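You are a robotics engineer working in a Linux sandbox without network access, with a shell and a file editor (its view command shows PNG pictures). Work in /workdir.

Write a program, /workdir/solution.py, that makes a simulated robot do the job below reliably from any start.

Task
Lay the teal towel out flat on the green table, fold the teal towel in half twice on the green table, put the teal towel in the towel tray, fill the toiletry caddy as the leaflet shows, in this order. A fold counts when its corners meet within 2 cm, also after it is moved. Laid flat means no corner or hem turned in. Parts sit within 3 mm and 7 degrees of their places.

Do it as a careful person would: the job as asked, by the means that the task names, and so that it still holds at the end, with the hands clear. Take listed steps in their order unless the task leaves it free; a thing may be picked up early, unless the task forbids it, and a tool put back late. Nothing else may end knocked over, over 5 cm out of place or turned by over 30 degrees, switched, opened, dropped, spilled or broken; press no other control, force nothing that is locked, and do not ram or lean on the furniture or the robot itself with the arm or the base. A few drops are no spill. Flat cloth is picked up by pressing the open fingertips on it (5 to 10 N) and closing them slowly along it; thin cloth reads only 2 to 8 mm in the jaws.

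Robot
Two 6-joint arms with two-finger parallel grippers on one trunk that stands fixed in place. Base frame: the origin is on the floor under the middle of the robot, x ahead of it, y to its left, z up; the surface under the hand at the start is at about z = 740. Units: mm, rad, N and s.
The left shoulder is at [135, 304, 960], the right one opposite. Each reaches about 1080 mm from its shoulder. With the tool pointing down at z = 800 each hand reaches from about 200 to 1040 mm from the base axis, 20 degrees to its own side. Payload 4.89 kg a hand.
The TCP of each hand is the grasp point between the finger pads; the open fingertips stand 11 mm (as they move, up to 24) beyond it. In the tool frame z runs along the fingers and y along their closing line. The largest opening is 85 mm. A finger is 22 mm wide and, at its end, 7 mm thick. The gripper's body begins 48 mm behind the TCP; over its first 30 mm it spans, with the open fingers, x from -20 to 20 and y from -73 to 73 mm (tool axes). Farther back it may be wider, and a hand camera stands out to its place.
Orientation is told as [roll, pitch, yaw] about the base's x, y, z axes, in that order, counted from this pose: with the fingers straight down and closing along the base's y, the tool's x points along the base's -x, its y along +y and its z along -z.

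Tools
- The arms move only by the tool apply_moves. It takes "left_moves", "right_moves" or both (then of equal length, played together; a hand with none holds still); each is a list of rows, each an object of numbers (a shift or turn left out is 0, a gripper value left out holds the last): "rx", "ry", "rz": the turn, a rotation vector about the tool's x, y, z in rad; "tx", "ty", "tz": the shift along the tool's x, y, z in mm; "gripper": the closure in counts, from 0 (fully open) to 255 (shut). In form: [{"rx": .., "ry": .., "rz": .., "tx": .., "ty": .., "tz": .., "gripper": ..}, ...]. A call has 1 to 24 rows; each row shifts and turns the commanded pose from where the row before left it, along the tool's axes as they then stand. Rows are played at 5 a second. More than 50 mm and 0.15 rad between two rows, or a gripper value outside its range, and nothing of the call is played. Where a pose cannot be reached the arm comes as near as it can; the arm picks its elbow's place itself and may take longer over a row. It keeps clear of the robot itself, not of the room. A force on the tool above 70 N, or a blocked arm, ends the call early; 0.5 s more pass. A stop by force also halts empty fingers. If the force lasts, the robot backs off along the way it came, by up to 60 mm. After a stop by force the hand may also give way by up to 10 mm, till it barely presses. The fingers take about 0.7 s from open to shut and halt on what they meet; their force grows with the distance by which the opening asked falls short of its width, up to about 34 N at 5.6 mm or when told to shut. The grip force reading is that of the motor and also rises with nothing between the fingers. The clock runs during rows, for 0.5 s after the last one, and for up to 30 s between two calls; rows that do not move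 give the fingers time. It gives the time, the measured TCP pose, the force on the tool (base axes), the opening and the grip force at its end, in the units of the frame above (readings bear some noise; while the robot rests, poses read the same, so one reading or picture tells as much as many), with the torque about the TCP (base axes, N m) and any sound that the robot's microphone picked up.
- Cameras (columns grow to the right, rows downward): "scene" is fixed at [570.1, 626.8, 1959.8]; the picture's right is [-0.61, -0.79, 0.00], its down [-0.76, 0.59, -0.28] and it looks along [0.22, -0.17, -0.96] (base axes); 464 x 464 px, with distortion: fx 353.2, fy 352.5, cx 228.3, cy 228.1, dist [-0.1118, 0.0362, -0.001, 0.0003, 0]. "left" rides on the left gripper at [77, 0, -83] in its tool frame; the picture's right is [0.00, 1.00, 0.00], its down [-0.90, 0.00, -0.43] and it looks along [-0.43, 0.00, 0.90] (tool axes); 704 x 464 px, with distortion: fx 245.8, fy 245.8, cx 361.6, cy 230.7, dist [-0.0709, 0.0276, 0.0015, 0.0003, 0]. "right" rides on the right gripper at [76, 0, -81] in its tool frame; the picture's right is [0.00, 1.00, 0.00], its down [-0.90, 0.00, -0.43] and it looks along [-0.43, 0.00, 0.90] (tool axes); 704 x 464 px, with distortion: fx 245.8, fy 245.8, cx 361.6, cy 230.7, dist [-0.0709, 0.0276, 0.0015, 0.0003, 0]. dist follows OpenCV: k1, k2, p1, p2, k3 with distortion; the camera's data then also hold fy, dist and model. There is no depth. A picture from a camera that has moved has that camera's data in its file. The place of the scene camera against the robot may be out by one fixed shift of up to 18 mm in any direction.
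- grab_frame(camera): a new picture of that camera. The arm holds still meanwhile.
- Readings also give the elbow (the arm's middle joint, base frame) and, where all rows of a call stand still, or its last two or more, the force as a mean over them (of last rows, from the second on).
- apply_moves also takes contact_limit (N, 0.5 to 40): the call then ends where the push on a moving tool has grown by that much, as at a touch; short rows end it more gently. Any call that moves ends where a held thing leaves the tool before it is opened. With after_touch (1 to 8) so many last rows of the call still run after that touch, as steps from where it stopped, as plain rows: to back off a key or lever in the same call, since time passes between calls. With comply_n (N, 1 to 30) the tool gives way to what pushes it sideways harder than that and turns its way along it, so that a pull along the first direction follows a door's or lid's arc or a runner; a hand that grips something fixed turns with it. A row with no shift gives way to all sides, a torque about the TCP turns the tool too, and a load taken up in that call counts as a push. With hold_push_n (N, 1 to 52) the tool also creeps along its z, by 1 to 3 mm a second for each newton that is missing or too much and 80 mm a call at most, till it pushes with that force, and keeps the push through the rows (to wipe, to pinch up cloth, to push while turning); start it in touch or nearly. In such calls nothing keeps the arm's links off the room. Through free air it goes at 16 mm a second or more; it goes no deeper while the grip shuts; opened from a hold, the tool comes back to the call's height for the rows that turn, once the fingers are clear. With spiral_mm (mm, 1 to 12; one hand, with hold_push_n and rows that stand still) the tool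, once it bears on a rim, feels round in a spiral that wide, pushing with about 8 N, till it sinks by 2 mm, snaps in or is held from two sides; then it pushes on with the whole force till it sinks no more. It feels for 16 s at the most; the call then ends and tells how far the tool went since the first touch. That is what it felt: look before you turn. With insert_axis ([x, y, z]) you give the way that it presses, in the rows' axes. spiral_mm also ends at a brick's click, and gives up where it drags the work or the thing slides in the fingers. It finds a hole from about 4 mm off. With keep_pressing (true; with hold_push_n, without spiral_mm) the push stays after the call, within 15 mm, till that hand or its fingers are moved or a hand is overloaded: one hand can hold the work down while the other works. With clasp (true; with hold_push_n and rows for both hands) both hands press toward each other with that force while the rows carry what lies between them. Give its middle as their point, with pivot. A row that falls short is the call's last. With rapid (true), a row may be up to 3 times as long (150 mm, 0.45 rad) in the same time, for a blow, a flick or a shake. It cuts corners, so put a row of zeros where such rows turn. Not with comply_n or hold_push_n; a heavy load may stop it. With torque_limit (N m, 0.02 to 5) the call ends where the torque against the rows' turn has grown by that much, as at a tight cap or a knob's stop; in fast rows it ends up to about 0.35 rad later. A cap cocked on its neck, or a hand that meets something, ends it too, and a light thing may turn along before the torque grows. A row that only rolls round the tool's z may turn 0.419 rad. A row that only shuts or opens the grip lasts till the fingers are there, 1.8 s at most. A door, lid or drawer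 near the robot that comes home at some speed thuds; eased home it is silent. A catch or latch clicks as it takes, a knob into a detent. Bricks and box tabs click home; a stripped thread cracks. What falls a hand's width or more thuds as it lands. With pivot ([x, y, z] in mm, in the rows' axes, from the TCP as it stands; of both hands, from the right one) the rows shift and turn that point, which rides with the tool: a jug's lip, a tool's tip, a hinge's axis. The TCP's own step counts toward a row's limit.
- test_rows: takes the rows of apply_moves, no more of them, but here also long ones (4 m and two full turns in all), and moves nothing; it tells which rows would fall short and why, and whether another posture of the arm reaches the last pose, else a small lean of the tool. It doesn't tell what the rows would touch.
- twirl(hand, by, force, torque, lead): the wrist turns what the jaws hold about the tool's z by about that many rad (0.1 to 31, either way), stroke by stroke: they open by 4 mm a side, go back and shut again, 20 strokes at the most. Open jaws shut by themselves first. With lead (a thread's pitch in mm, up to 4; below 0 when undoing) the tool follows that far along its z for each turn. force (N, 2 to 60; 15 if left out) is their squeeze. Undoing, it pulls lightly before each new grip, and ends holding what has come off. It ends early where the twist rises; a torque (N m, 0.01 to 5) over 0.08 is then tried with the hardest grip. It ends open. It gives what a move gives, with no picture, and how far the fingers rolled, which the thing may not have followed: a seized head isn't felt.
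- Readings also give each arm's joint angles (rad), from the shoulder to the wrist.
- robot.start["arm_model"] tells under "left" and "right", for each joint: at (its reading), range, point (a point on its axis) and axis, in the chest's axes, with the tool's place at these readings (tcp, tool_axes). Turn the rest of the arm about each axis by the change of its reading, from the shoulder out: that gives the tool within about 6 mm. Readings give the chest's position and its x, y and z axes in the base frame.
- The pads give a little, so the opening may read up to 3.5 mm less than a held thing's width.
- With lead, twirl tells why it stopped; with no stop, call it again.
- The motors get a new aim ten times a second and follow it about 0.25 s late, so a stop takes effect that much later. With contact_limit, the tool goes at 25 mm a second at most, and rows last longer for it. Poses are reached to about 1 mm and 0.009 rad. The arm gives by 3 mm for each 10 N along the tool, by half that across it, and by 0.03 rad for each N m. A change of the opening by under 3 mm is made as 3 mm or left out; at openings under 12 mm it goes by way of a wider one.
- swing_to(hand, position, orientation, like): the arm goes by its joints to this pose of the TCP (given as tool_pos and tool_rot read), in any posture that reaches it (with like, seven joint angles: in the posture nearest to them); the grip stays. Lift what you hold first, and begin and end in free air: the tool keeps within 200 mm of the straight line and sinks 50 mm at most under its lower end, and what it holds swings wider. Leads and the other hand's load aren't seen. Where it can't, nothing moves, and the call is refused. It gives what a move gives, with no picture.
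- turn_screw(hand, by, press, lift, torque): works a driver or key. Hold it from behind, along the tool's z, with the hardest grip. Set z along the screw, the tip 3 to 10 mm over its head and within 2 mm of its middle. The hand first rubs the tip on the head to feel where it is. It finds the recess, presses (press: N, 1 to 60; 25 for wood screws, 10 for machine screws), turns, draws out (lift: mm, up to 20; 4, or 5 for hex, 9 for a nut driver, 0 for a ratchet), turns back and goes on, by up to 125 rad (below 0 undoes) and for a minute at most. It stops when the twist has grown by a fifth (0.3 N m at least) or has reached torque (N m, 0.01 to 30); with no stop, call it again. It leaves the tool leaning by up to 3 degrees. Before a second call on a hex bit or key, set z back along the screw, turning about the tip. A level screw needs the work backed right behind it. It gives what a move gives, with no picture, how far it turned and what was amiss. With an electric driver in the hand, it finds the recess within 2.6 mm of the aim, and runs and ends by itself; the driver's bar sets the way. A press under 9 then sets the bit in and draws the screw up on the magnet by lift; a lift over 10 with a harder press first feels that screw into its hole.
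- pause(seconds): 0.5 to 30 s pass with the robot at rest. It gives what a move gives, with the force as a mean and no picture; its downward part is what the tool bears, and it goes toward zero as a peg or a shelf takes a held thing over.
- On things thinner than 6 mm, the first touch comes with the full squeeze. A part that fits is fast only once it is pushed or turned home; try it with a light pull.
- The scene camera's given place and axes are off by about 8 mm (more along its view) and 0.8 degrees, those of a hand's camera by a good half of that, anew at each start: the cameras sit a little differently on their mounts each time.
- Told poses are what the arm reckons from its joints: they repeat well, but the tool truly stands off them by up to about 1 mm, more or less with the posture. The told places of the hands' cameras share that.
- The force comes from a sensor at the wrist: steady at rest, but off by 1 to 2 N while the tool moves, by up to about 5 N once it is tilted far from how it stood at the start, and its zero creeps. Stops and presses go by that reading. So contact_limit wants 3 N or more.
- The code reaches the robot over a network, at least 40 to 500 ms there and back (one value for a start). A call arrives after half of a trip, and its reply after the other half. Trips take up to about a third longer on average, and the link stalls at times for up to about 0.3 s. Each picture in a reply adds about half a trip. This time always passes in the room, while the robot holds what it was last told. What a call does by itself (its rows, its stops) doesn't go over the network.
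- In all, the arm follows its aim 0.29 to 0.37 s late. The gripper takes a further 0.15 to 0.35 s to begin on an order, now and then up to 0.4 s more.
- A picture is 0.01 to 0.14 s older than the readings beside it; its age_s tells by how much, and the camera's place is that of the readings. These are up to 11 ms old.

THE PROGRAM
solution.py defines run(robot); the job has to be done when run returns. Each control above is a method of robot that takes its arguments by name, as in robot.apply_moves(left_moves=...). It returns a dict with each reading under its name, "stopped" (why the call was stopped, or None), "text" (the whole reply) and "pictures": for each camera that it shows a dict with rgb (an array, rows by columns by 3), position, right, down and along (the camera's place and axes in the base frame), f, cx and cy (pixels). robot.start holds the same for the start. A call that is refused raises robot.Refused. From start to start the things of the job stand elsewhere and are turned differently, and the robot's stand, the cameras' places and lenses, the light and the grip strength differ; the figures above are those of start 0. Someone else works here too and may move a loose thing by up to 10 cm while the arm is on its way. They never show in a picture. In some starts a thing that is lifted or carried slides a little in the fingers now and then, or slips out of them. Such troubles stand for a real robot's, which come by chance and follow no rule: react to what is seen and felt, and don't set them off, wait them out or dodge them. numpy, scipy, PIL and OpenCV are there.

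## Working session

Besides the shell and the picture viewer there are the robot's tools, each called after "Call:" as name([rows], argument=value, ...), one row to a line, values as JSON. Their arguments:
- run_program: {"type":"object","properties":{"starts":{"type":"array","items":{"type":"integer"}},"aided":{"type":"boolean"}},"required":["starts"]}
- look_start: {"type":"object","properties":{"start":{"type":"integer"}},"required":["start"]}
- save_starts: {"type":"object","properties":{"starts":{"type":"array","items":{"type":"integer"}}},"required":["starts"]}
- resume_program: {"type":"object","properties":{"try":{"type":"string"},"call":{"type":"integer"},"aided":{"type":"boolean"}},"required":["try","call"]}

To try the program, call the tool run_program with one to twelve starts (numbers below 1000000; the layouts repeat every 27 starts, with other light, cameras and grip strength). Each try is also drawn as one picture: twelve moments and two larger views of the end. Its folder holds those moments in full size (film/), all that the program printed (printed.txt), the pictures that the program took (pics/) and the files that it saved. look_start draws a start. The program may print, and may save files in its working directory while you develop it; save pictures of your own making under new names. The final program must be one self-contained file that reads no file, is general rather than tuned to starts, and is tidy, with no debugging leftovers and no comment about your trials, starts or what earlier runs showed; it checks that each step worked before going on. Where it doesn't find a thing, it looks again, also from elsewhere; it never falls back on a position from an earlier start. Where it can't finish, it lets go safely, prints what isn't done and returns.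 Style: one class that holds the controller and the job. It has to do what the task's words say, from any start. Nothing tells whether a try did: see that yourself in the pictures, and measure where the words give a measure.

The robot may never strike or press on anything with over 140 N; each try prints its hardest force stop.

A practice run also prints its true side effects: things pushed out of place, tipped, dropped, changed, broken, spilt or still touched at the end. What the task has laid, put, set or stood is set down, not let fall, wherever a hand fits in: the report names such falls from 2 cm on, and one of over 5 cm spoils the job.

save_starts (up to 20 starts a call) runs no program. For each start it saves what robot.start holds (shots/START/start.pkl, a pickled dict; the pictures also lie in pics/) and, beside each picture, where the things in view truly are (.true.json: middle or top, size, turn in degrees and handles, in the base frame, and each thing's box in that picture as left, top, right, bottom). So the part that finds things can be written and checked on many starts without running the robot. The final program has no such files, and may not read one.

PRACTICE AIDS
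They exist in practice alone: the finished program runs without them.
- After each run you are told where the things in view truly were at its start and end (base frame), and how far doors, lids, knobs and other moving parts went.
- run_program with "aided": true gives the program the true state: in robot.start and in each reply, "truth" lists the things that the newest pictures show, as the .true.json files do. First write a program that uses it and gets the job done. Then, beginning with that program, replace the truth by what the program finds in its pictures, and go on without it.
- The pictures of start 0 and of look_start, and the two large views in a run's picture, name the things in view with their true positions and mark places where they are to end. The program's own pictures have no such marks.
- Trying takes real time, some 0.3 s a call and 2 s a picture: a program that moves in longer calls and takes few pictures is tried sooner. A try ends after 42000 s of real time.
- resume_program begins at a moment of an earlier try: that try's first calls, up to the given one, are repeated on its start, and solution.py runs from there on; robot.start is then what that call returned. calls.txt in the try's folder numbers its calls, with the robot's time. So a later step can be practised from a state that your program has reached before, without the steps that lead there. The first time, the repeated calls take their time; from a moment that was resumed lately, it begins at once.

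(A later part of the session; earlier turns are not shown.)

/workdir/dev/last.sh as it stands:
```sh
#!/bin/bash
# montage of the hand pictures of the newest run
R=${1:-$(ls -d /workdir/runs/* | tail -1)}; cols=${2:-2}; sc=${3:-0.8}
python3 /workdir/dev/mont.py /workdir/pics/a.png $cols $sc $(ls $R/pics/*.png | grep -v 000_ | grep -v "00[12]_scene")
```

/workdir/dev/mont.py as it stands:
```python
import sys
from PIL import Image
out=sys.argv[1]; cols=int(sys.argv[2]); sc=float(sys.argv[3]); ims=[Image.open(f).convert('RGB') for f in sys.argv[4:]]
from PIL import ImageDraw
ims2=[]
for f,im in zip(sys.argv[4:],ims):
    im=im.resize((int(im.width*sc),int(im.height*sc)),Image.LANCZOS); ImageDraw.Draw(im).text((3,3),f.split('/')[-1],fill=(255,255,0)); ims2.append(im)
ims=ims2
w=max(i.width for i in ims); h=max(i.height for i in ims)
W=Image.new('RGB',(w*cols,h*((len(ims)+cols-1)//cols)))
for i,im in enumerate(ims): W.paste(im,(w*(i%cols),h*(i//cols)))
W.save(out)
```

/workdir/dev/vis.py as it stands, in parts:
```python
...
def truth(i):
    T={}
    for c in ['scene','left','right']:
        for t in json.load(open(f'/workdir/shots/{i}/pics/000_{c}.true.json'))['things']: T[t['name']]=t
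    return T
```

View /workdir/pics/a.png

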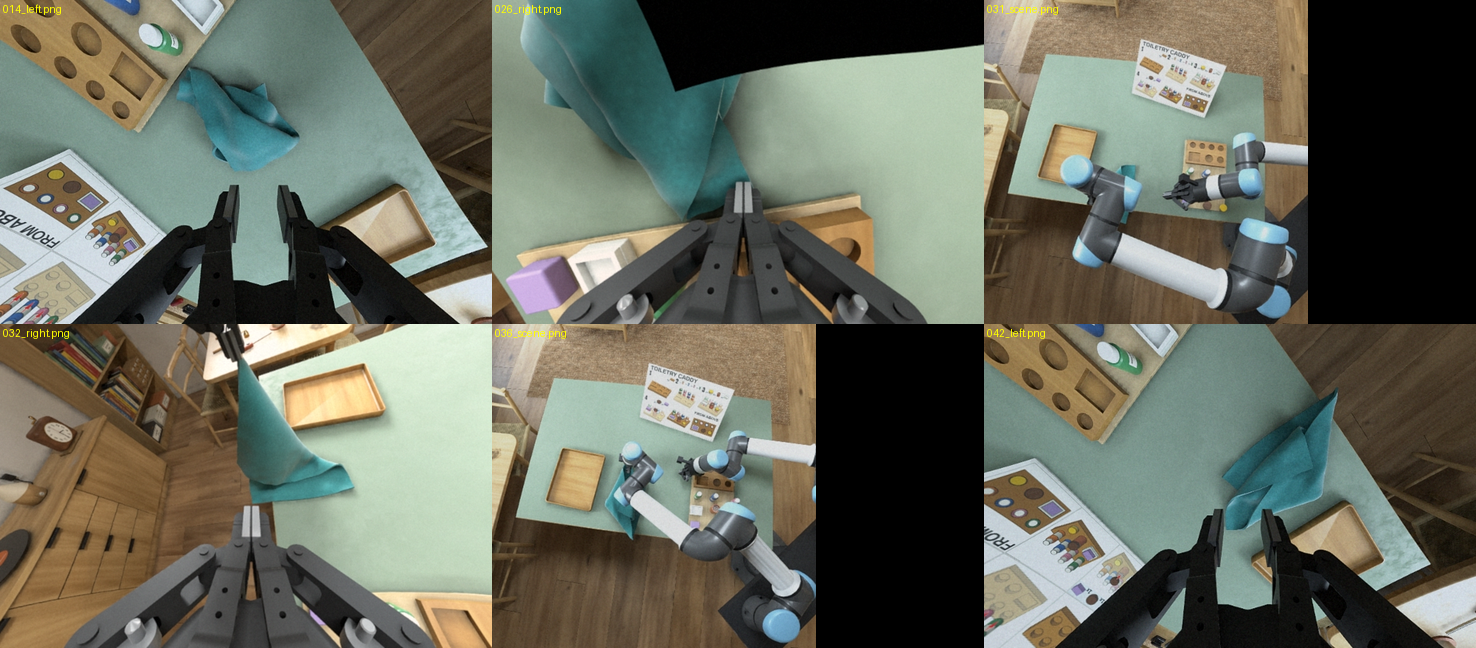

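```bash
cd /workdir; cat > dev/base.py <<'EOF'
import math, time, pickle, json
import numpy as np, cv2
from scipy.spatial.transform import Rotation as Rot
DOWN = np.diag([-1.0, 1.0, -1.0]); UP=np.array([0,0,1.0])
def wrap(a): return (a+math.pi)%(2*math.pi)-math.pi
def unit(a): return np.array([math.cos(a),math.sin(a)])
def attitude(yaw, lean=(0,0)):
    return (Rot.from_rotvec([lean[1],-lean[0],0])*Rot.from_rotvec([0,0,yaw])).as_matrix()@DOWN
BASES={'left':np.array([60.,420.,960.]),'right':np.array([60.,-420.,960.])}
def posture(h,p,R):
    """stretch (max 817), arm azimuth, wrist turn, height of wrist 1"""
    W=np.array(p,float)-242*R[:,2]-BASES[h]; rin=math.sqrt(max(W[0]**2+W[1]**2-134**2,1))
    a=math.atan2(W[1],W[0])+(1 if h=='left' else -1)*math.atan2(134,rin)
    e=np.r_[unit(a),0]; n=np.array([-e[1],e[0],0]); ax=np.cross(R[:,2],n); ax/=np.linalg.norm(ax)
    w=math.atan2(np.cross(ax,-R[:,0])@-R[:,2],-ax@R[:,0])
    return math.hypot(rin-100*ax@e, W[2]-100*ax[2]), a, w, 960+W[2]-100*ax[2]
def split(h,p,R):
    z=R[:,2]; s=np.hypot(z[0],z[1]); lean=z[:2]*(math.atan2(s,-z[2])/s) if s>1e-9 else np.zeros(2)
    M=attitude(0,lean)@DOWN; M=M.T@R@DOWN; yaw=math.atan2(M[1,0],M[0,0]); _,a,w,_=posture(h,p,R)
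    return np.r_[p,a+w+wrap(yaw-a-w),lean]
def azim(h,p): return math.atan2(p[1]-BASES[h][1],p[0]-BASES[h][0])
class Base:
    verbose=False
    def __init__(s, robot):
        s.robot = robot; s.last = robot.start; s.n=0; s.truth={}
        p,r=s.pic('scene')
        s.C=np.array(s.truth['green table']['top'][:2]); s.U=np.array([1,1])/2**.5; s.V=np.array([1,-1])/2**.5
    def pose(s,h): return np.array(s.last[h+'_tool_pos'],float), Rot.from_euler('xyz',s.last[h+'_tool_rot']).as_matrix()@DOWN
    def go(s, step=48.0, turn=0.145, grip=None, hold=2, **kw):
        paths = {h: kw.pop(h) for h in ('left','right') if h in kw}
        for h in paths:
            if isinstance(paths[h], tuple): paths[h]=[paths[h]]
        n = len(next(iter(paths.values())))
        rows = {h: [] for h in paths}; cur = {h: s.pose(h) for h in paths}
        for i in range(n):
            ends={}; k=1
            for h in paths:
                p,R=paths[h][i]; R=cur[h][1] if R is None else R; p=np.array(p,float)
                a,b=split(h,*cur[h]),split(h,p,R); ends[h]=a,b; d=b-a
                k=max(k,math.ceil(np.linalg.norm(d[:3])/step),math.ceil(np.linalg.norm(d[3:])/turn))
            for h,(a,b) in ends.items():
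                for j in range(1,k+1):
                    q=a+(b-a)*j/k; p,R=q[:3],attitude(q[3],q[4:]); p0,R0=cur[h]
                    row=dict(zip(('tx','ty','tz','rx','ry','rz'),map(float,np.r_[R0.T@(p-p0),Rot.from_matrix(R0.T@R).as_rotvec()])))
                    if grip is not None: row['gripper']=int(grip)
                    rows[h].append(row); cur[h]=p,R
        for h in paths: rows[h]+= [{} for _ in range(hold)]
        N=len(next(iter(rows.values())))
        for a in range(0,N,24):
            s.call('apply_moves', **{h+'_moves': rows[h][a:a+24] for h in paths}, **kw)
            if s.last['stopped']: break
        for h in paths:
            e=s.pose(h)[0]-cur[h][0]
            if np.linalg.norm(e)>4 and 'contact_limit' not in kw: print('   off',h,e.round(1),'posture',np.round(posture(h,*cur[h]),2))
        return s.last
    def call(s,name,**kw):
        t=time.time(); r=getattr(s.robot,name)(**kw); s.n+=1
        if 'left_tool_pos' in r:
            s.last=r; extra=r['text'].split('chest axes')[-1].split('\n')[1:]
            if extra and 'changed by as much' not in extra[0]: print('  #%d'%s.n,'stopped=',r['stopped'] is not None,' | '.join(extra)[:300])
        for t_ in r.get('truth') or []: s.truth[t_['name']]=t_
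        if s.verbose: print(f'#{s.n}',name,'t',r.get('time'),'real %.1f'%(time.time()-t))
        return r
    def pic(s,c):
        r=s.call('grab_frame',camera=c); return r['pictures'][c], r
    def show(s,h):
        r=s.last; print('  ',h,s.T(s.pose(h)[0]).round(),'F',r[h+'_force'],'open',r[h+'_opening'],'gf',r[h+'_gripper_force'])
    def W(s,u,v,z): return np.r_[s.C+u*s.U+v*s.V,z]
    def T(s,p): return np.array([(p[:2]-s.C)@s.U,(p[:2]-s.C)@s.V,p[2]])
    @property
    def K(s): return np.array(s.truth['teal towel']['own_corners'])
    def uv(s,i): return s.T(s.K[i])[:2]
    def tell(s,tag=''):
        t=s.truth['teal towel']; K=s.K
        print('#%d'%s.n,tag,' '.join('(%d,%d,%d)'%tuple(s.T(k).round()) for k in K),'open',t['lies_open'],'top',t['top_z'],'sides',[int(np.linalg.norm(K[i]-K[(i+1)%4])) for i in range(4)])
    def look(s,c='left',tag=''):
        p,r=s.pic(c); s.tell(tag); return p
    def az(s,h,u,v): return azim(h,s.W(u,v,0))
    def tip(s,h,u,v,z,yaw,lim=810,tmin=0,toward=None):
        tip=s.W(u,v,z); toward=azim(h,tip) if toward is None else toward
        for t in np.arange(tmin,1.25,0.02):
            R=attitude(yaw,t*unit(toward)); p=tip-23*R[:,2]
            if posture(h,p,R)[0]<lim: break
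        return p,R
    def top(s,h,u,v,z,side=1,off=0.35,tmin=0):
        """camera on top, closing axis level"""
        hd=s.az(h,u,v)+side*off
        return s.tip(h,u,v,z,hd+math.pi,tmin=tmin,toward=hd)
    def over(s,u=-40,v=-200,h=360,tag=''):
        p,R=s.pose('left'); yaw=split('left',p,R)[3]; a=s.az('left',u,v)
        c=s.W(u,v,740+h); R=attitude(yaw,-0.3*unit(yaw)); 
        p=c-R@np.array([77,0,-83])
        for k in range(30):
            if posture('left',p,R)[0]<810: break
            p[:2]-=10*unit(a)
        s.go(left=(p,R)); return s.look('left',tag)
    def pinch(s,poses,opening=35,n=6,force=7,above=90):
        g=int(round((85-opening)/85*255))
        at=lambda z:{h:(p+[0,0,z+11*np.hypot(*R[:2,2])],R) for h,(p,R) in poses.items()}
        if above: s.go(**at(above),grip=g,hold=0)
        s.go(**at(12),step=30,grip=g,hold=1)
        for h in poses: s.go(**{h:at(-6)[h]},step=4,contact_limit=4,hold=0)
        s.call('apply_moves',**{h+'_moves':[{'gripper':int(x)} for x in np.linspace(g,255,n)]+[{},{}] for h in poses},hold_push_n=force)
        for h in poses: s.show(h)
    def fingers(s,hs,opening,**kw): s.call('apply_moves',**{h+'_moves':[{'gripper':int((85-opening)/85*255)}] for h in hs},**kw)
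    def release(s,hs,opening=30,up=60):
        s.fingers(hs,opening); s.go(**{h:(s.pose(h)[0]+[0,0,up],None) for h in hs},step=25,hold=0)
    def both(s,path,**kw): return s.go(**{h:[p[h] for p in path] for h in path[0]},**kw)
EOF
cat > dev/e4.py <<'EOF'
def run(robot):
    b=Base(robot); b.tell()
    k=b.K[3]; c=np.array(b.truth['teal towel']['centre']); d=(c-k)[:2]; d/=np.linalg.norm(d); g=b.T(k+np.r_[d,0]*12)
    a=b.az('left',*g[:2]); yaw=math.atan2(d[1],d[0])-math.pi/2; yaw=a+wrap(2*(yaw-a))/2
    b.go(right=b.top('right',-420,-200,1060,side=1,off=0.15,tmin=1.2),left=b.tip('left',g[0],g[1],900,yaw))
    b.pinch({'left':b.tip('left',g[0],g[1],741,yaw)})
    b.go(left=[b.tip('left',g[0],g[1],850,yaw),b.tip('left',-40,-260,1100,yaw),b.tip('left',-110,-260,1260,yaw)],step=35,hold=0)
    for i in range(8):
        b.call('apply_moves',left_moves=[{}]); b.tell('t=%.1f'%b.last['time'])
    b.go(right=b.top('right',-330,-230,1010,side=1,off=0.15,tmin=1.45-.22))
    b.look('right','hang')
    a=b.az('left',-110,-260)
    for w in (-2.6,-1.6,-0.6,0.4,1.4,2.4):
        b.go(left=b.tip('left',-110,-260,1260,a+w),hold=4); b.look('right','w %.1f'%w)
EOF
cat dev/base.py dev/e4.py > solution.py
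```

```text
(no output)
```

Call:
run_program(starts=[0], aided=true)

```text
start 0: the program ran to its end; ended at 49 s after 29 calls; force stops 0; side effects: gs towel is still touched; picture: runs/006_start0/film.png
truly, at the start (base frame, mm): teal towel middle [816.0, 455.0, 764.0], its own corners [[929.0, 456.0, 743.0], [792.0, 402.0, 742.0], [774.0, 332.0, 749.0], [836.0, 606.0, 746.0]], 26% lying open; green table top [958.0, 315.0, 740.0], turned -135.0 degrees; towel tray inside top [1087.0, 709.0, 746.0], turned -140.0 degrees; toiletry caddy middle [656.0, 150.0, 759.0], turned -135.0 degrees; shampoo bottle middle [634.0, 284.0, 787.0], turned -135.0 degrees; conditioner bottle middle [497.0, 162.0, 787.0], turned -158.0 degrees; shower gel bottle middle [578.0, 228.0, 787.0], turned -135.0 degrees; body lotion bottle middle [460.0, 209.0, 787.0], turned -175.0 degrees; soap dish middle [585.0, 333.0, 759.0], turned -135.0 degrees; lavender soap middle [535.0, 383.0, 758.0], turned -135.0 degrees; cotton bud pot middle [533.0, 260.0, 774.0], turned -112.0 degrees; pot lid middle [456.0, 320.0, 757.0], turned -138.0 degrees; lip balm tin middle [400.0, 268.0, 760.0], turned -82.0 degrees; toiletries board middle [580.0, 226.0, 744.0], turned -135.0 degrees
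truly, at the end (base frame, mm): teal towel middle [696.0, 423.0, 1002.0], its own corners [[643.0, 375.0, 996.0], [696.0, 419.0, 762.0], [731.0, 461.0, 872.0], [695.0, 421.0, 1266.0]], 11% lying open; green table top [958.0, 315.0, 740.0], turned -135.0 degrees; towel tray inside top [1087.0, 709.0, 746.0], turned -140.0 degrees; toiletry caddy middle [656.0, 150.0, 759.0], turned -135.0 degrees; shampoo bottle middle [634.0, 284.0, 787.0], turned -135.0 degrees; conditioner bottle middle [497.0, 162.0, 787.0], turned -158.0 degrees; shower gel bottle middle [578.0, 228.0, 787.0], turned -135.0 degrees; body lotion bottle middle [460.0, 209.0, 787.0], turned -175.0 degrees; soap dish middle [585.0, 333.0, 759.0], turned -135.0 degrees; lavender soap middle [535.0, 383.0, 758.0], turned -135.0 degrees; cotton bud pot middle [533.0, 260.0, 774.0], turned -112.0 degrees; pot lid middle [456.0, 320.0, 757.0], turned -138.0 degrees; lip balm tin middle [400.0, 268.0, 760.0], turned -82.0 degrees; toiletries board middle [580.0, 226.0, 744.0], turned -135.0 degrees
#1  (79,-120,743) (-56,-179,742) (-118,-142,749) (120,-292,746) open 0.26 top 808.0 sides [147, 72, 280, 176]
   left [ 110. -284.  768.] F [0.4, -0.8, 6.0] open 4.4 gf 33.9
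   off left [ 0.6 -1.8 -3.6] posture [ 7.693e+02  2.100e-01 -3.500e-01  1.525e+03]
#8 t=18.7 (-57,-296,999) (-121,-288,763) (-112,-255,873) (-109,-259,1261) open 0.12 top 1261.0 sides [244, 115, 388, 269]
#9 t=19.6 (-46,-296,1000) (-101,-272,764) (-159,-240,873) (-109,-259,1261) open 0.11 top 1261.0 sides [243, 127, 391, 271]
#10 t=20.6 (-59,-306,1001) (-93,-262,763) (-124,-228,873) (-109,-259,1261) open 0.11 top 1261.0 sides [244, 119, 389, 269]
#11 t=21.5 (-49,-294,999) (-98,-253,763) (-127,-219,875) (-109,-259,1261) open 0.11 top 1261.0 sides [244, 120, 388, 270]
#12 t=22.5 (-43,-289,999) (-116,-256,763) (-155,-224,875) (-109,-259,1261) open 0.11 top 1261.0 sides [249, 122, 390, 271]
#13 t=23.4 (-45,-297,1001) (-107,-272,762) (-136,-223,874) (-109,-259,1261) open 0.11 top 1261.0 sides [248, 125, 389, 270]
#14 t=24.4 (-45,-298,1001) (-110,-272,763) (-152,-230,874) (-109,-259,1261) open 0.11 top 1261.0 sides [248, 125, 390, 270]
#15 t=25.3 (-50,-303,1002) (-103,-266,762) (-137,-219,875) (-109,-259,1261) open 0.11 top 1261.0 sides [248, 126, 389, 269]
#17 hang (-48,-297,1000) (-110,-269,763) (-144,-219,875) (-109,-259,1261) open 0.11 top 1261.0 sides [246, 127, 389, 270]
#19 w -2.6 (-110,-190,999) (-98,-255,762) (-102,-308,875) (-112,-260,1267) open 0.11 top 1267.0 sides [246, 125, 395, 277]
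#21 w -1.6 (-62,-204,998) (-105,-262,763) (-139,-306,875) (-110,-257,1267) open 0.11 top 1267.0 sides [246, 124, 396, 278]
#23 w -0.6 (-42,-275,997) (-105,-266,762) (-163,-252,874) (-109,-260,1266) open 0.11 top 1266.0 sides [243, 126, 395, 277]
#25 w 0.4 (-84,-326,997) (-111,-265,762) (-129,-212,873) (-110,-262,1266) open 0.11 top 1266.0 sides [244, 124, 396, 277]
#27 w 1.4 (-149,-319,998) (-115,-262,763) (-79,-221,873) (-110,-261,1267) open 0.11 top 1267.0 sides [244, 123, 397, 278]
#29 w 2.4 (-180,-267,996) (-112,-259,761) (-58,-266,872) (-111,-261,1266) open 0.11 top 1266.0 sides [244, 123, 397, 278]
```

```bash
cd /workdir; dev/last.sh "" 3 0.7
```

```text
(no output)
```

View /workdir/pics/a.png

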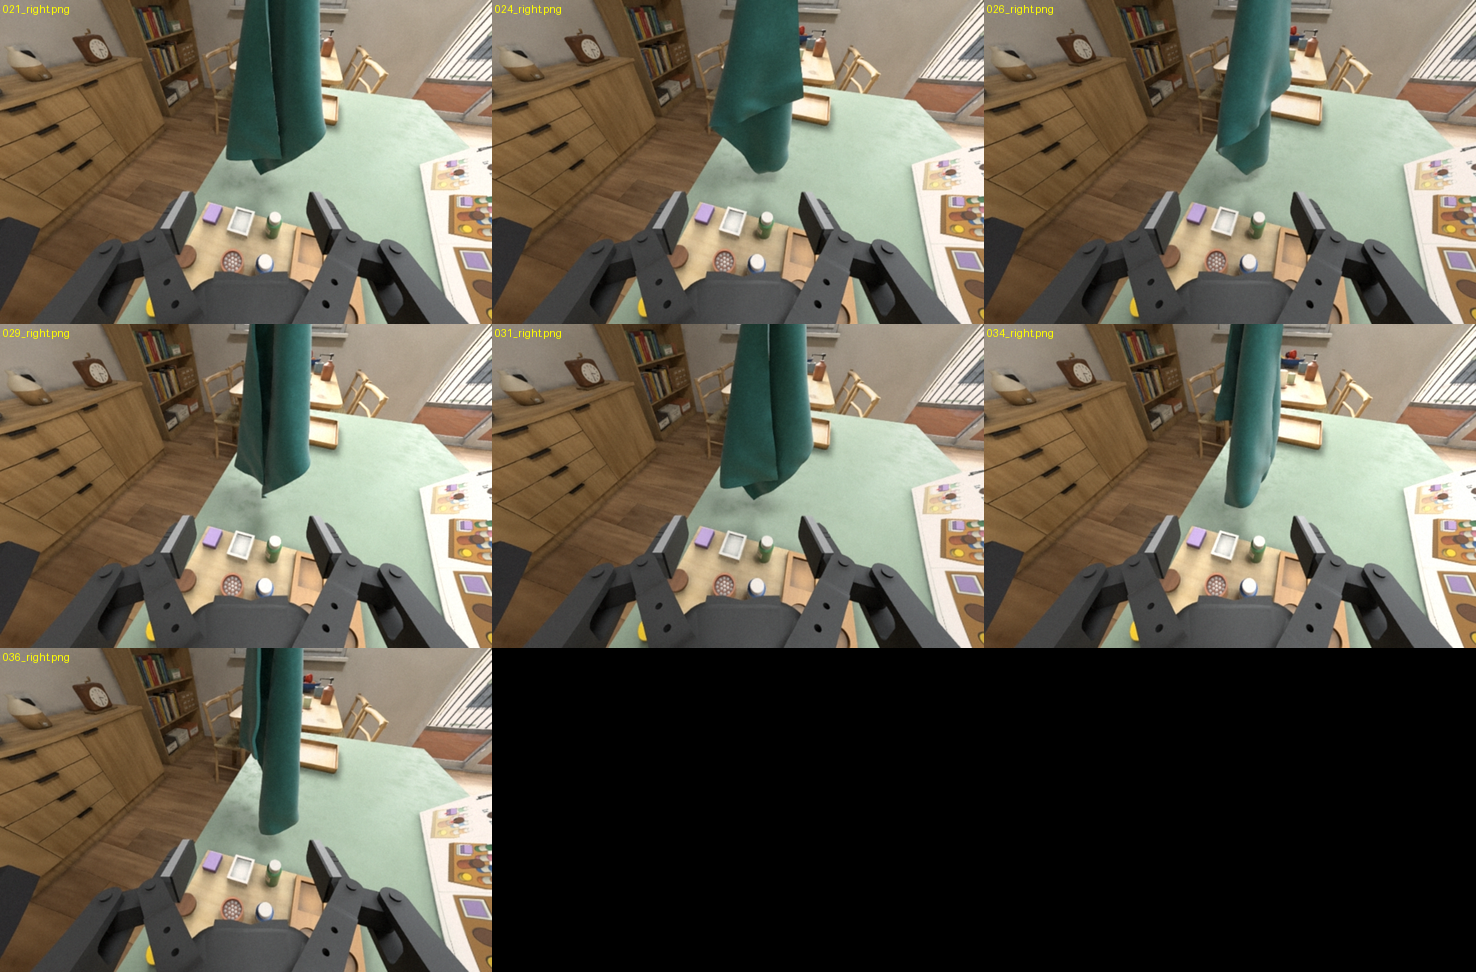

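```bash
cd /workdir; cat > dev/e5.py <<'EOF'
def run(robot):
    b=Base(robot); b.tell()
    yl=split('left',*b.pose('left'))[3]
    b.go(left=b.tip('left',-70,-260,1260,yl),step=20,hold=5); b.tell()
    u,v,z=b.T(b.K[0])
    R=lambda u,v,z,t=0:b.top('right',u,v,z,off=0.05,tmin=t)
    b.go(right=R(u-50,v+7,z+30,1.15),grip=60); b.look('right')
    b.go(right=R(u+22,v-3,z+8,1.15),step=20); b.look('right')
    b.fingers(['right'],0); b.show('right'); b.look('right','grasped')
    ur,ul=-150,115
    def both(v,z,t=0): return dict(left=b.tip('left',ul,v,z,yl),right=R(ur,v,z,t))
    b.both([dict(left=b.tip('left',20,-230,1230,yl),right=R(-140,-230,1080,1.0)),both(-150,1190,0.9),both(-80,1190,0.8)],step=30,hold=4)
    b.show('left'); b.show('right'); b.look('scene','hang')
    b.both([both(-80,1150,.8),both(-120,1090,.6),both(-400,810,0.4),both(-470,790,.4)],step=30)
    b.look('scene','down')
    b.release(['left','right'],up=100)
    b.go(right=R(-420,-200,1060,0.5),left=b.tip('left',50,-300,950,yl))
    b.over(u=0,v=-250,tag='laid')
    i,j=sorted([1,2],key=lambda i:b.uv(i)[0]); (u0,v0),(u1,v1)=b.uv(i),b.uv(j)
    L=lambda u,v,z,t=0:b.top('left',u,v,z,off=-0.1,tmin=t)
    b.pinch({'right':R(u0+13,v0-13,741),'left':L(u1-13,v1-13,741)})
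    b.look('left','pinched')
    def both(v,z,t=0): return dict(left=L(ul+7,v,z),right=R(ur,v,z,t))
    b.both([both(-120,820),both(-300,1050),both(-450,1100),both(-450,1000)],step=35,hold=3)
    b.look('scene','hang2')
    b.both([both(-400,900),both(-250,800),both(20,770),both(30,746)],step=30); b.tell('down')
    b.release(['left','right'],up=100)
    b.go(right=R(-420,-200,1060,0.5),left=L(50,-100,950))
    b.over(u=0,v=-170,tag='laid2')
EOF
cat dev/base.py dev/e5.py > solution.py; tail -2 runs/006_start0/calls.txt
```

```text
28 48.4 s apply_moves
29 48.5 s grab_frame
```

Call:
resume_program(try="006_start0", call=29, aided=true)

```text
start 0: the program ran to its end; ended at 114 s after 31 calls; force stops 0; side effects: none; picture: runs/007_start0/film.png
truly, at the start (base frame, mm): teal towel middle [816.0, 455.0, 764.0], its own corners [[929.0, 456.0, 743.0], [792.0, 402.0, 742.0], [774.0, 332.0, 749.0], [836.0, 606.0, 746.0]], 26% lying open; green table top [958.0, 315.0, 740.0], turned -135.0 degrees; towel tray inside top [1087.0, 709.0, 746.0], turned -140.0 degrees; toiletry caddy middle [656.0, 150.0, 759.0], turned -135.0 degrees; shampoo bottle middle [634.0, 284.0, 787.0], turned -135.0 degrees; conditioner bottle middle [497.0, 162.0, 787.0], turned -158.0 degrees; shower gel bottle middle [578.0, 228.0, 787.0], turned -135.0 degrees; body lotion bottle middle [460.0, 209.0, 787.0], turned -175.0 degrees; soap dish middle [585.0, 333.0, 759.0], turned -135.0 degrees; lavender soap middle [535.0, 383.0, 758.0], turned -135.0 degrees; cotton bud pot middle [533.0, 260.0, 774.0], turned -112.0 degrees; pot lid middle [456.0, 320.0, 757.0], turned -138.0 degrees; lip balm tin middle [400.0, 268.0, 760.0], turned -82.0 degrees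; toiletries board middle [580.0, 226.0, 744.0], turned -135.0 degrees
truly, at the end (base frame, mm): teal towel middle [833.0, 417.0, 743.0], its own corners [[584.0, 450.0, 744.0], [885.0, 171.0, 743.0], [1085.0, 380.0, 746.0], [789.0, 663.0, 743.0]], 99% lying open; green table top [958.0, 315.0, 740.0], turned -135.0 degrees; towel tray inside top [1087.0, 709.0, 746.0], turned -140.0 degrees; toiletry caddy middle [656.0, 150.0, 759.0], turned -135.0 degrees; shampoo bottle middle [634.0, 284.0, 787.0], turned -135.0 degrees; conditioner bottle middle [497.0, 162.0, 787.0], turned -158.0 degrees; shower gel bottle middle [578.0, 228.0, 787.0], turned -135.0 degrees; body lotion bottle middle [460.0, 209.0, 787.0], turned -175.0 degrees; soap dish middle [585.0, 333.0, 759.0], turned -135.0 degrees; lavender soap middle [535.0, 383.0, 758.0], turned -135.0 degrees; cotton bud pot middle [533.0, 260.0, 774.0], turned -112.0 degrees; pot lid middle [456.0, 320.0, 757.0], turned -138.0 degrees; lip balm tin middle [400.0, 268.0, 760.0], turned -82.0 degrees; toiletries board middle [580.0, 226.0, 744.0], turned -135.0 degrees
#1  (-181,-263,996) (-112,-260,762) (-57,-263,872) (-111,-261,1266) open 0.11 top 1266.0 sides [244, 123, 397, 278]
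#2  (-132,-267,993) (-61,-270,761) (-10,-273,873) (-70,-261,1266) open 0.11 top 1266.0 sides [242, 123, 397, 279]
#4  (-138,-252,996) (-72,-259,761) (-21,-272,872) (-70,-261,1266) open 0.11 top 1266.0 sides [244, 123, 397, 278]
#6  (-135,-245,997) (-67,-264,761) (-18,-279,873) (-71,-262,1266) open 0.11 top 1266.0 sides [246, 123, 396, 277]
   right [-131. -266. 1011.] F [-1.2, 0.8, 1.1] open 2.8 gf 33.5
#8 grasped (-141,-263,995) (-73,-281,761) (-18,-287,873) (-70,-261,1266) open 0.1 top 1266.0 sides [244, 124, 397, 280]
   off left [-2.7 -4.1  1. ] posture [8.05750e+02 2.10000e-01 2.21000e+00 1.37083e+03]
   off right [ 2.4  2.9 -3.7] posture [ 8.06110e+02  5.70000e-01 -2.98000e+00  1.29857e+03]
   left [ 102.  -87. 1211.] F [-11.0, -12.3, 2.7] open 5.3 gf 34.2
   right [-163.  -80. 1202.] F [8.8, 12.1, -1.5] open 2.8 gf 33.8
#10 hang (-170,-79,1197) (-173,-79,818) (115,-54,805) (109,-82,1196) open 0.1 top 1213.0 sides [379, 289, 392, 278]
   off left [ 4.7  7.7 -0.2] posture [6.1162e+02 6.3000e-01 1.7600e+00 1.0550e+03]
   off right [ 4.2 -0.5  3. ] posture [808.35   0.97  -2.98 929.1 ]
#12 down (-167,-458,807) (-177,-104,743) (121,-90,743) (125,-474,795) open 0.94 top 819.0 sides [360, 298, 388, 292]
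   off left [1.7 4.9 2.2] posture [6.45090e+02 6.40000e-01 1.78000e+00 1.15584e+03]
   off right [-8.6 -1.  -0.8] posture [ 8.13780e+02  9.60000e-01 -2.99000e+00  1.03251e+03]
#17 laid (-147,-440,652) (-177,-107,743) (120,-90,743) (141,-438,667) open 0.83 top 747.0 sides [346, 297, 356, 288]
   right [-169. -120.  769.] F [-1.3, 0.8, 7.2] open 5.3 gf 5.3
   left [ 107. -102.  768.] F [-1.3, -0.5, 6.8] open 5.3 gf 7.2
#23 pinched (-155,-442,662) (-168,-119,741) (121,-88,746) (141,-436,674) open 0.8 top 754.0 sides [332, 290, 355, 296]
   off left [-0.6  0.8 -4.9] posture [6.8907e+02 6.1000e-01 2.8600e+00 1.2650e+03]
   off right [ 0.4  0.8 -6. ] posture [ 8.09920e+02  9.40000e-01 -2.99000e+00  1.12403e+03]
#25 hang2 (-159,-460,602) (-151,-448,985) (140,-443,997) (135,-457,605) open 0.07 top 1003.0 sides [383, 290, 392, 294]
#26 down (-169,-360,744) (-155,30,742) (132,43,759) (127,-366,743) open 0.97 top 759.0 sides [390, 287, 409, 295]
   off left [ 0.3  0.8 -4.2] posture [8.14600e+02 1.20000e-01 2.91000e+00 1.06226e+03]
#31 laid2 (-169,-360,744) (-153,50,743) (136,44,746) (127,-366,743) open 0.99 top 748.0 sides [410, 289, 409, 295]
```

```bash
cd /workdir; dev/last.sh "" 3 0.7
```

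```text
(no output)
```

View /workdir/pics/a.png

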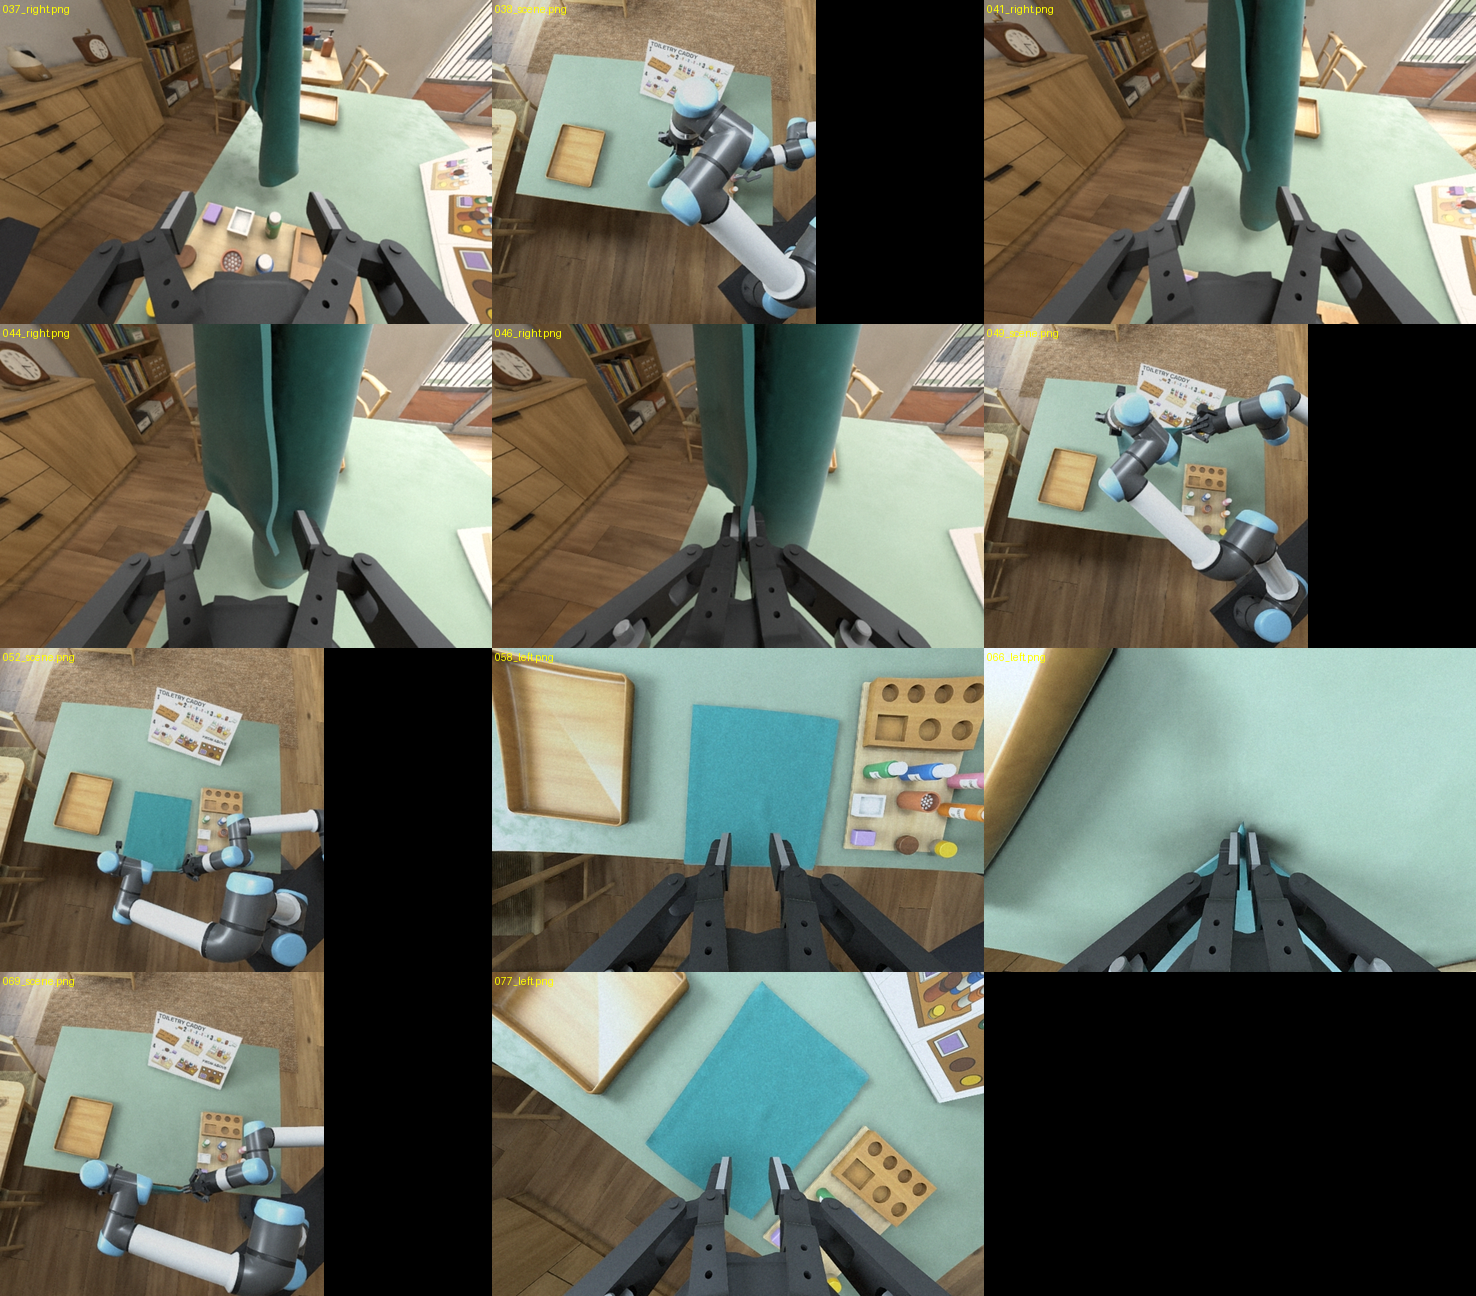

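```bash
cd /workdir; tail -2 runs/007_start0/calls.txt; cat > dev/e6.py <<'EOF'
def run(robot):
    b=Base(robot); b.tell()
    R=lambda u,v,z,t=0:b.top('right',u,v,z,off=0.05,tmin=t)
    L=lambda u,v,z,t=0:b.top('left',u,v,z,off=-0.05,tmin=t)
    k=[b.uv(i) for i in range(4)]
    sr=k[1]+[13,-13]; sl=k[2]+[-13,-13]; tr=k[0]+[13,13]; tl=k[3]+[-13,13]
    b.pinch({'right':R(*sr,741),'left':L(*sl,741)}); b.tell('pinched')
    path=[]
    for f,z in [(0.02,25),(0.12,80),(0.3,130),(0.5,150),(0.7,125),(0.88,65),(0.98,25),(1,12)]:
        path.append(dict(right=R(*(sr+(tr-sr)*f),741+z),left=L(*(sl+(tl-sl)*f),741+z)))
    b.both(path,step=25); b.tell('down'); b.show('left'); b.show('right')
    b.release(['left','right'],up=100)
    b.go(right=R(-420,-200,1060,0.5),left=L(50,-200,950))
    b.over(u=0,v=-250,h=300,tag='fold1')
    k=[b.uv(i) for i in range(4)]
    vfold=k[3][1]+200
    yaw=math.pi/4+math.pi/2   # closing along u
    s=np.array([k[3][0]-10,k[3][1]+85]); t=np.array([k[0][0]+10,k[0][1]+85])
    yaw=-math.pi/4
    P=lambda q,z:b.tip('left',q[0],q[1],z,yaw)
    b.pinch({'left':P(s,741)},opening=45); b.look('left','pinched')
    b.go(left=[P(s+(t-s)*f,741+z) for f,z in [(0.02,25),(0.12,65),(0.3,100),(0.5,110),(0.7,95),(0.88,55),(0.98,28),(1,16)]],step=20); b.look('left','down')
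    b.release(['left'],up=100)
    b.over(u=-80,v=-250,h=260,tag='fold2')
EOF
cat dev/base.py dev/e6.py > solution.py
```

```text
59 113.4 s apply_moves
60 113.5 s grab_frame
```

Call:
resume_program(try="007_start0", call=60, aided=true)

```text
start 0: the program ran to its end; ended at 174 s after 25 calls; force stops 0; side effects: none; picture: runs/008_start0/film.png
truly, at the start (base frame, mm): teal towel middle [816.0, 455.0, 764.0], its own corners [[929.0, 456.0, 743.0], [792.0, 402.0, 742.0], [774.0, 332.0, 749.0], [836.0, 606.0, 746.0]], 26% lying open; green table top [958.0, 315.0, 740.0], turned -135.0 degrees; towel tray inside top [1087.0, 709.0, 746.0], turned -140.0 degrees; toiletry caddy middle [656.0, 150.0, 759.0], turned -135.0 degrees; shampoo bottle middle [634.0, 284.0, 787.0], turned -135.0 degrees; conditioner bottle middle [497.0, 162.0, 787.0], turned -158.0 degrees; shower gel bottle middle [578.0, 228.0, 787.0], turned -135.0 degrees; body lotion bottle middle [460.0, 209.0, 787.0], turned -175.0 degrees; soap dish middle [585.0, 333.0, 759.0], turned -135.0 degrees; lavender soap middle [535.0, 383.0, 758.0], turned -135.0 degrees; cotton bud pot middle [533.0, 260.0, 774.0], turned -112.0 degrees; pot lid middle [456.0, 320.0, 757.0], turned -138.0 degrees; lip balm tin middle [400.0, 268.0, 760.0], turned -82.0 degrees; toiletries board middle [580.0, 226.0, 744.0], turned -135.0 degrees
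truly, at the end (base frame, mm): teal towel middle [690.0, 434.0, 752.0], its own corners [[592.0, 452.0, 743.0], [580.0, 465.0, 745.0], [550.0, 459.0, 743.0], [576.0, 442.0, 759.0]], 30% lying open; green table top [958.0, 315.0, 740.0], turned -135.0 degrees; towel tray inside top [1087.0, 709.0, 746.0], turned -140.0 degrees; toiletry caddy middle [656.0, 150.0, 759.0], turned -135.0 degrees; shampoo bottle middle [634.0, 284.0, 787.0], turned -135.0 degrees; conditioner bottle middle [497.0, 162.0, 787.0], turned -158.0 degrees; shower gel bottle middle [578.0, 228.0, 787.0], turned -135.0 degrees; body lotion bottle middle [460.0, 209.0, 787.0], turned -175.0 degrees; soap dish middle [585.0, 333.0, 759.0], turned -135.0 degrees; lavender soap middle [535.0, 383.0, 758.0], turned -135.0 degrees; cotton bud pot middle [533.0, 260.0, 774.0], turned -112.0 degrees; pot lid middle [456.0, 320.0, 757.0], turned -138.0 degrees; lip balm tin middle [400.0, 268.0, 760.0], turned -82.0 degrees; toiletries board middle [580.0, 226.0, 744.0], turned -135.0 degrees
#1  (-169,-360,744) (-153,50,743) (136,44,746) (127,-366,743) open 0.99 top 748.0 sides [410, 289, 409, 295]
   right [-148.   36.  769.] F [-0.9, 2.2, 7.4] open 3.7 gf 33.4
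   left [118.  25. 770.] F [-1.9, -1.4, 6.6] open 6.4 gf 4.2
#6 pinched (-172,-350,744) (-148,37,743) (134,43,760) (124,-361,743) open 0.96 top 760.0 sides [388, 281, 404, 296]
#8 down (-171,-358,742) (-165,-342,746) (129,-344,757) (124,-373,743) open 0.48 top 760.0 sides [17, 293, 33, 295]
   left [ 112. -352.  776.] F [0.0, -2.9, 7.0] open 3.9 gf 34.1
   right [-166. -343.  773.] F [2.2, -0.6, 7.8] open 3.7 gf 33.5
   off left [ 0.6 -0.7 -5.4] posture [6.6936e+02 4.8000e-01 2.9100e+00 1.1199e+03]
   off right [-0.3  0.4 -6.5] posture [ 8.10360e+02  8.60000e-01 -2.96000e+00  1.04535e+03]
#13 fold1 (-169,-356,743) (-167,-371,759) (121,-402,743) (124,-370,743) open 0.51 top 760.0 sides [21, 289, 32, 293]
   left [ 114. -285.  770.] F [-2.4, -1.2, 6.5] open 8.5 gf 24.8
#19 pinched (-156,-356,743) (-154,-371,759) (135,-400,746) (136,-366,744) open 0.49 top 763.0 sides [21, 290, 34, 292]
#21 down (-161,-356,743) (-161,-374,752) (-163,-385,790) (-132,-342,793) open 0.23 top 793.0 sides [19, 39, 53, 59]
   off left [ 0.   0.5 -8.1] posture [ 5.0204e+02  1.8000e-01 -9.6000e-01  1.1224e+03]
#25 fold2 (-162,-356,743) (-161,-373,745) (-187,-390,743) (-180,-360,759) open 0.3 top 776.0 sides [17, 30, 34, 24]
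```

```bash
cd /workdir; P=runs/008_start0/pics; python3 dev/mont.py pics/a.png 2 1 $(ls $P/*left.png | tail -4)
```

```text
(no output)
```

View /workdir/pics/a.png

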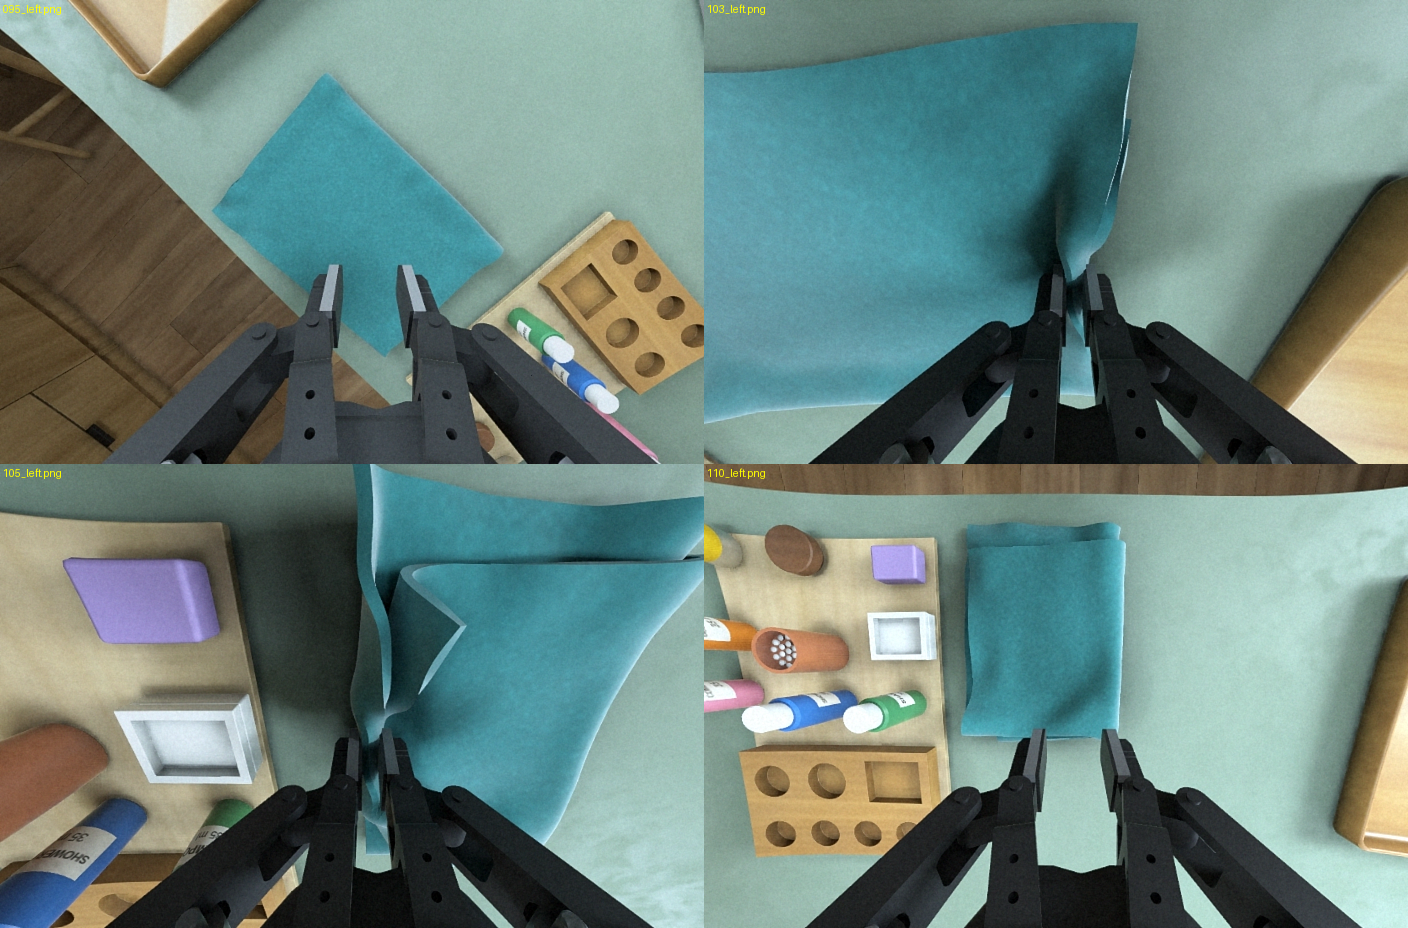

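```bash
cd /workdir; cat > dev/e7.py <<'EOF'
def run(robot):
    b=Base(robot); b.tell()
    def slide(s,d,force,yaw=-math.pi/4):
        P=lambda q,z:b.tip('left',q[0],q[1],z,yaw)
        b.go(left=[P(s,800),P(s,765)],grip=255)
        b.go(left=P(s,742),step=3,contact_limit=force,hold=0); b.show('left')
        z=b.pose('left')[0][2]-23
        b.go(left=P(s+d,z),step=6); b.show('left'); b.tell('slid')
        b.go(left=P(s+d,800)); b.tell('up')
    slide(b.uv(2)+[-25,55],np.array([0,25.]),3)
    slide(b.uv(1)+[25,45],np.array([0,12.]),3)
    b.over(u=0,v=-250,h=250,tag='trimmed')
    k=[b.uv(i) for i in range(4)]
    s=np.array([k[3][0]-8,k[3][1]+85]); t=np.array([k[0][0]+10+38,k[0][1]+85])
    yaw=-math.pi/4
    P=lambda q,z:b.tip('left',q[0],q[1],z,yaw)
    b.pinch({'left':P(s,741)},opening=40); b.tell('pinched')
    b.go(left=[P(s+(t-s)*f,741+z) for f,z in [(0.05,25),(0.17,70),(0.35,105),(0.55,115),(0.75,95),(0.92,55),(1,30),(1,20)]],step=20); b.look('left','down'); b.show('left')
    b.release(['left'],up=100)
    b.over(u=-80,v=-250,h=230,tag='fold2')
    k=[b.uv(i) for i in range(4)]; m=np.mean(k,0)
    s=m+[60,8]; yaw=-3*math.pi/4+math.pi   # closing along v
    b.pinch({'left':P(s,741)},opening=50); b.look('left','pinched4')
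    b.go(left=[P(s+[0,20],790),P(s+[0,100],940),P(s+[0,100],990)],step=25); b.tell('lifted'); b.show('left')
    b.look('scene')
    tr=b.T(np.array(b.truth['towel tray inside']['top'])); print(tr)
    b.go(right=b.top('right',-330,-230,960,off=0.05,tmin=1.1)); b.look('right')
    u=tr[0]-25
    Q=lambda v,z,t=0:b.tip('left',u,v,z,yaw,tmin=t,lim=814)
    b.go(left=Q(tr[1]+60,990),step=35); b.tell('over tray'); b.look('right')
    b.go(left=[Q(tr[1]+70,935),Q(tr[1]+10,880),Q(tr[1]-60,800),Q(tr[1]-75,775)],step=20); b.tell('down'); b.show('left'); b.look('left')
    b.release(['left'],opening=40,up=100); b.tell('released')
    b.over(u=tr[0]-60,v=tr[1]-60,h=260,tag='tray')
EOF
cat dev/base.py dev/e7.py > solution.py; sed -n 72,74p runs/008_start0/calls.txt
```

```text
72 147.2 s apply_moves
73 147.4 s grab_frame
74 153.0 s apply_moves
```

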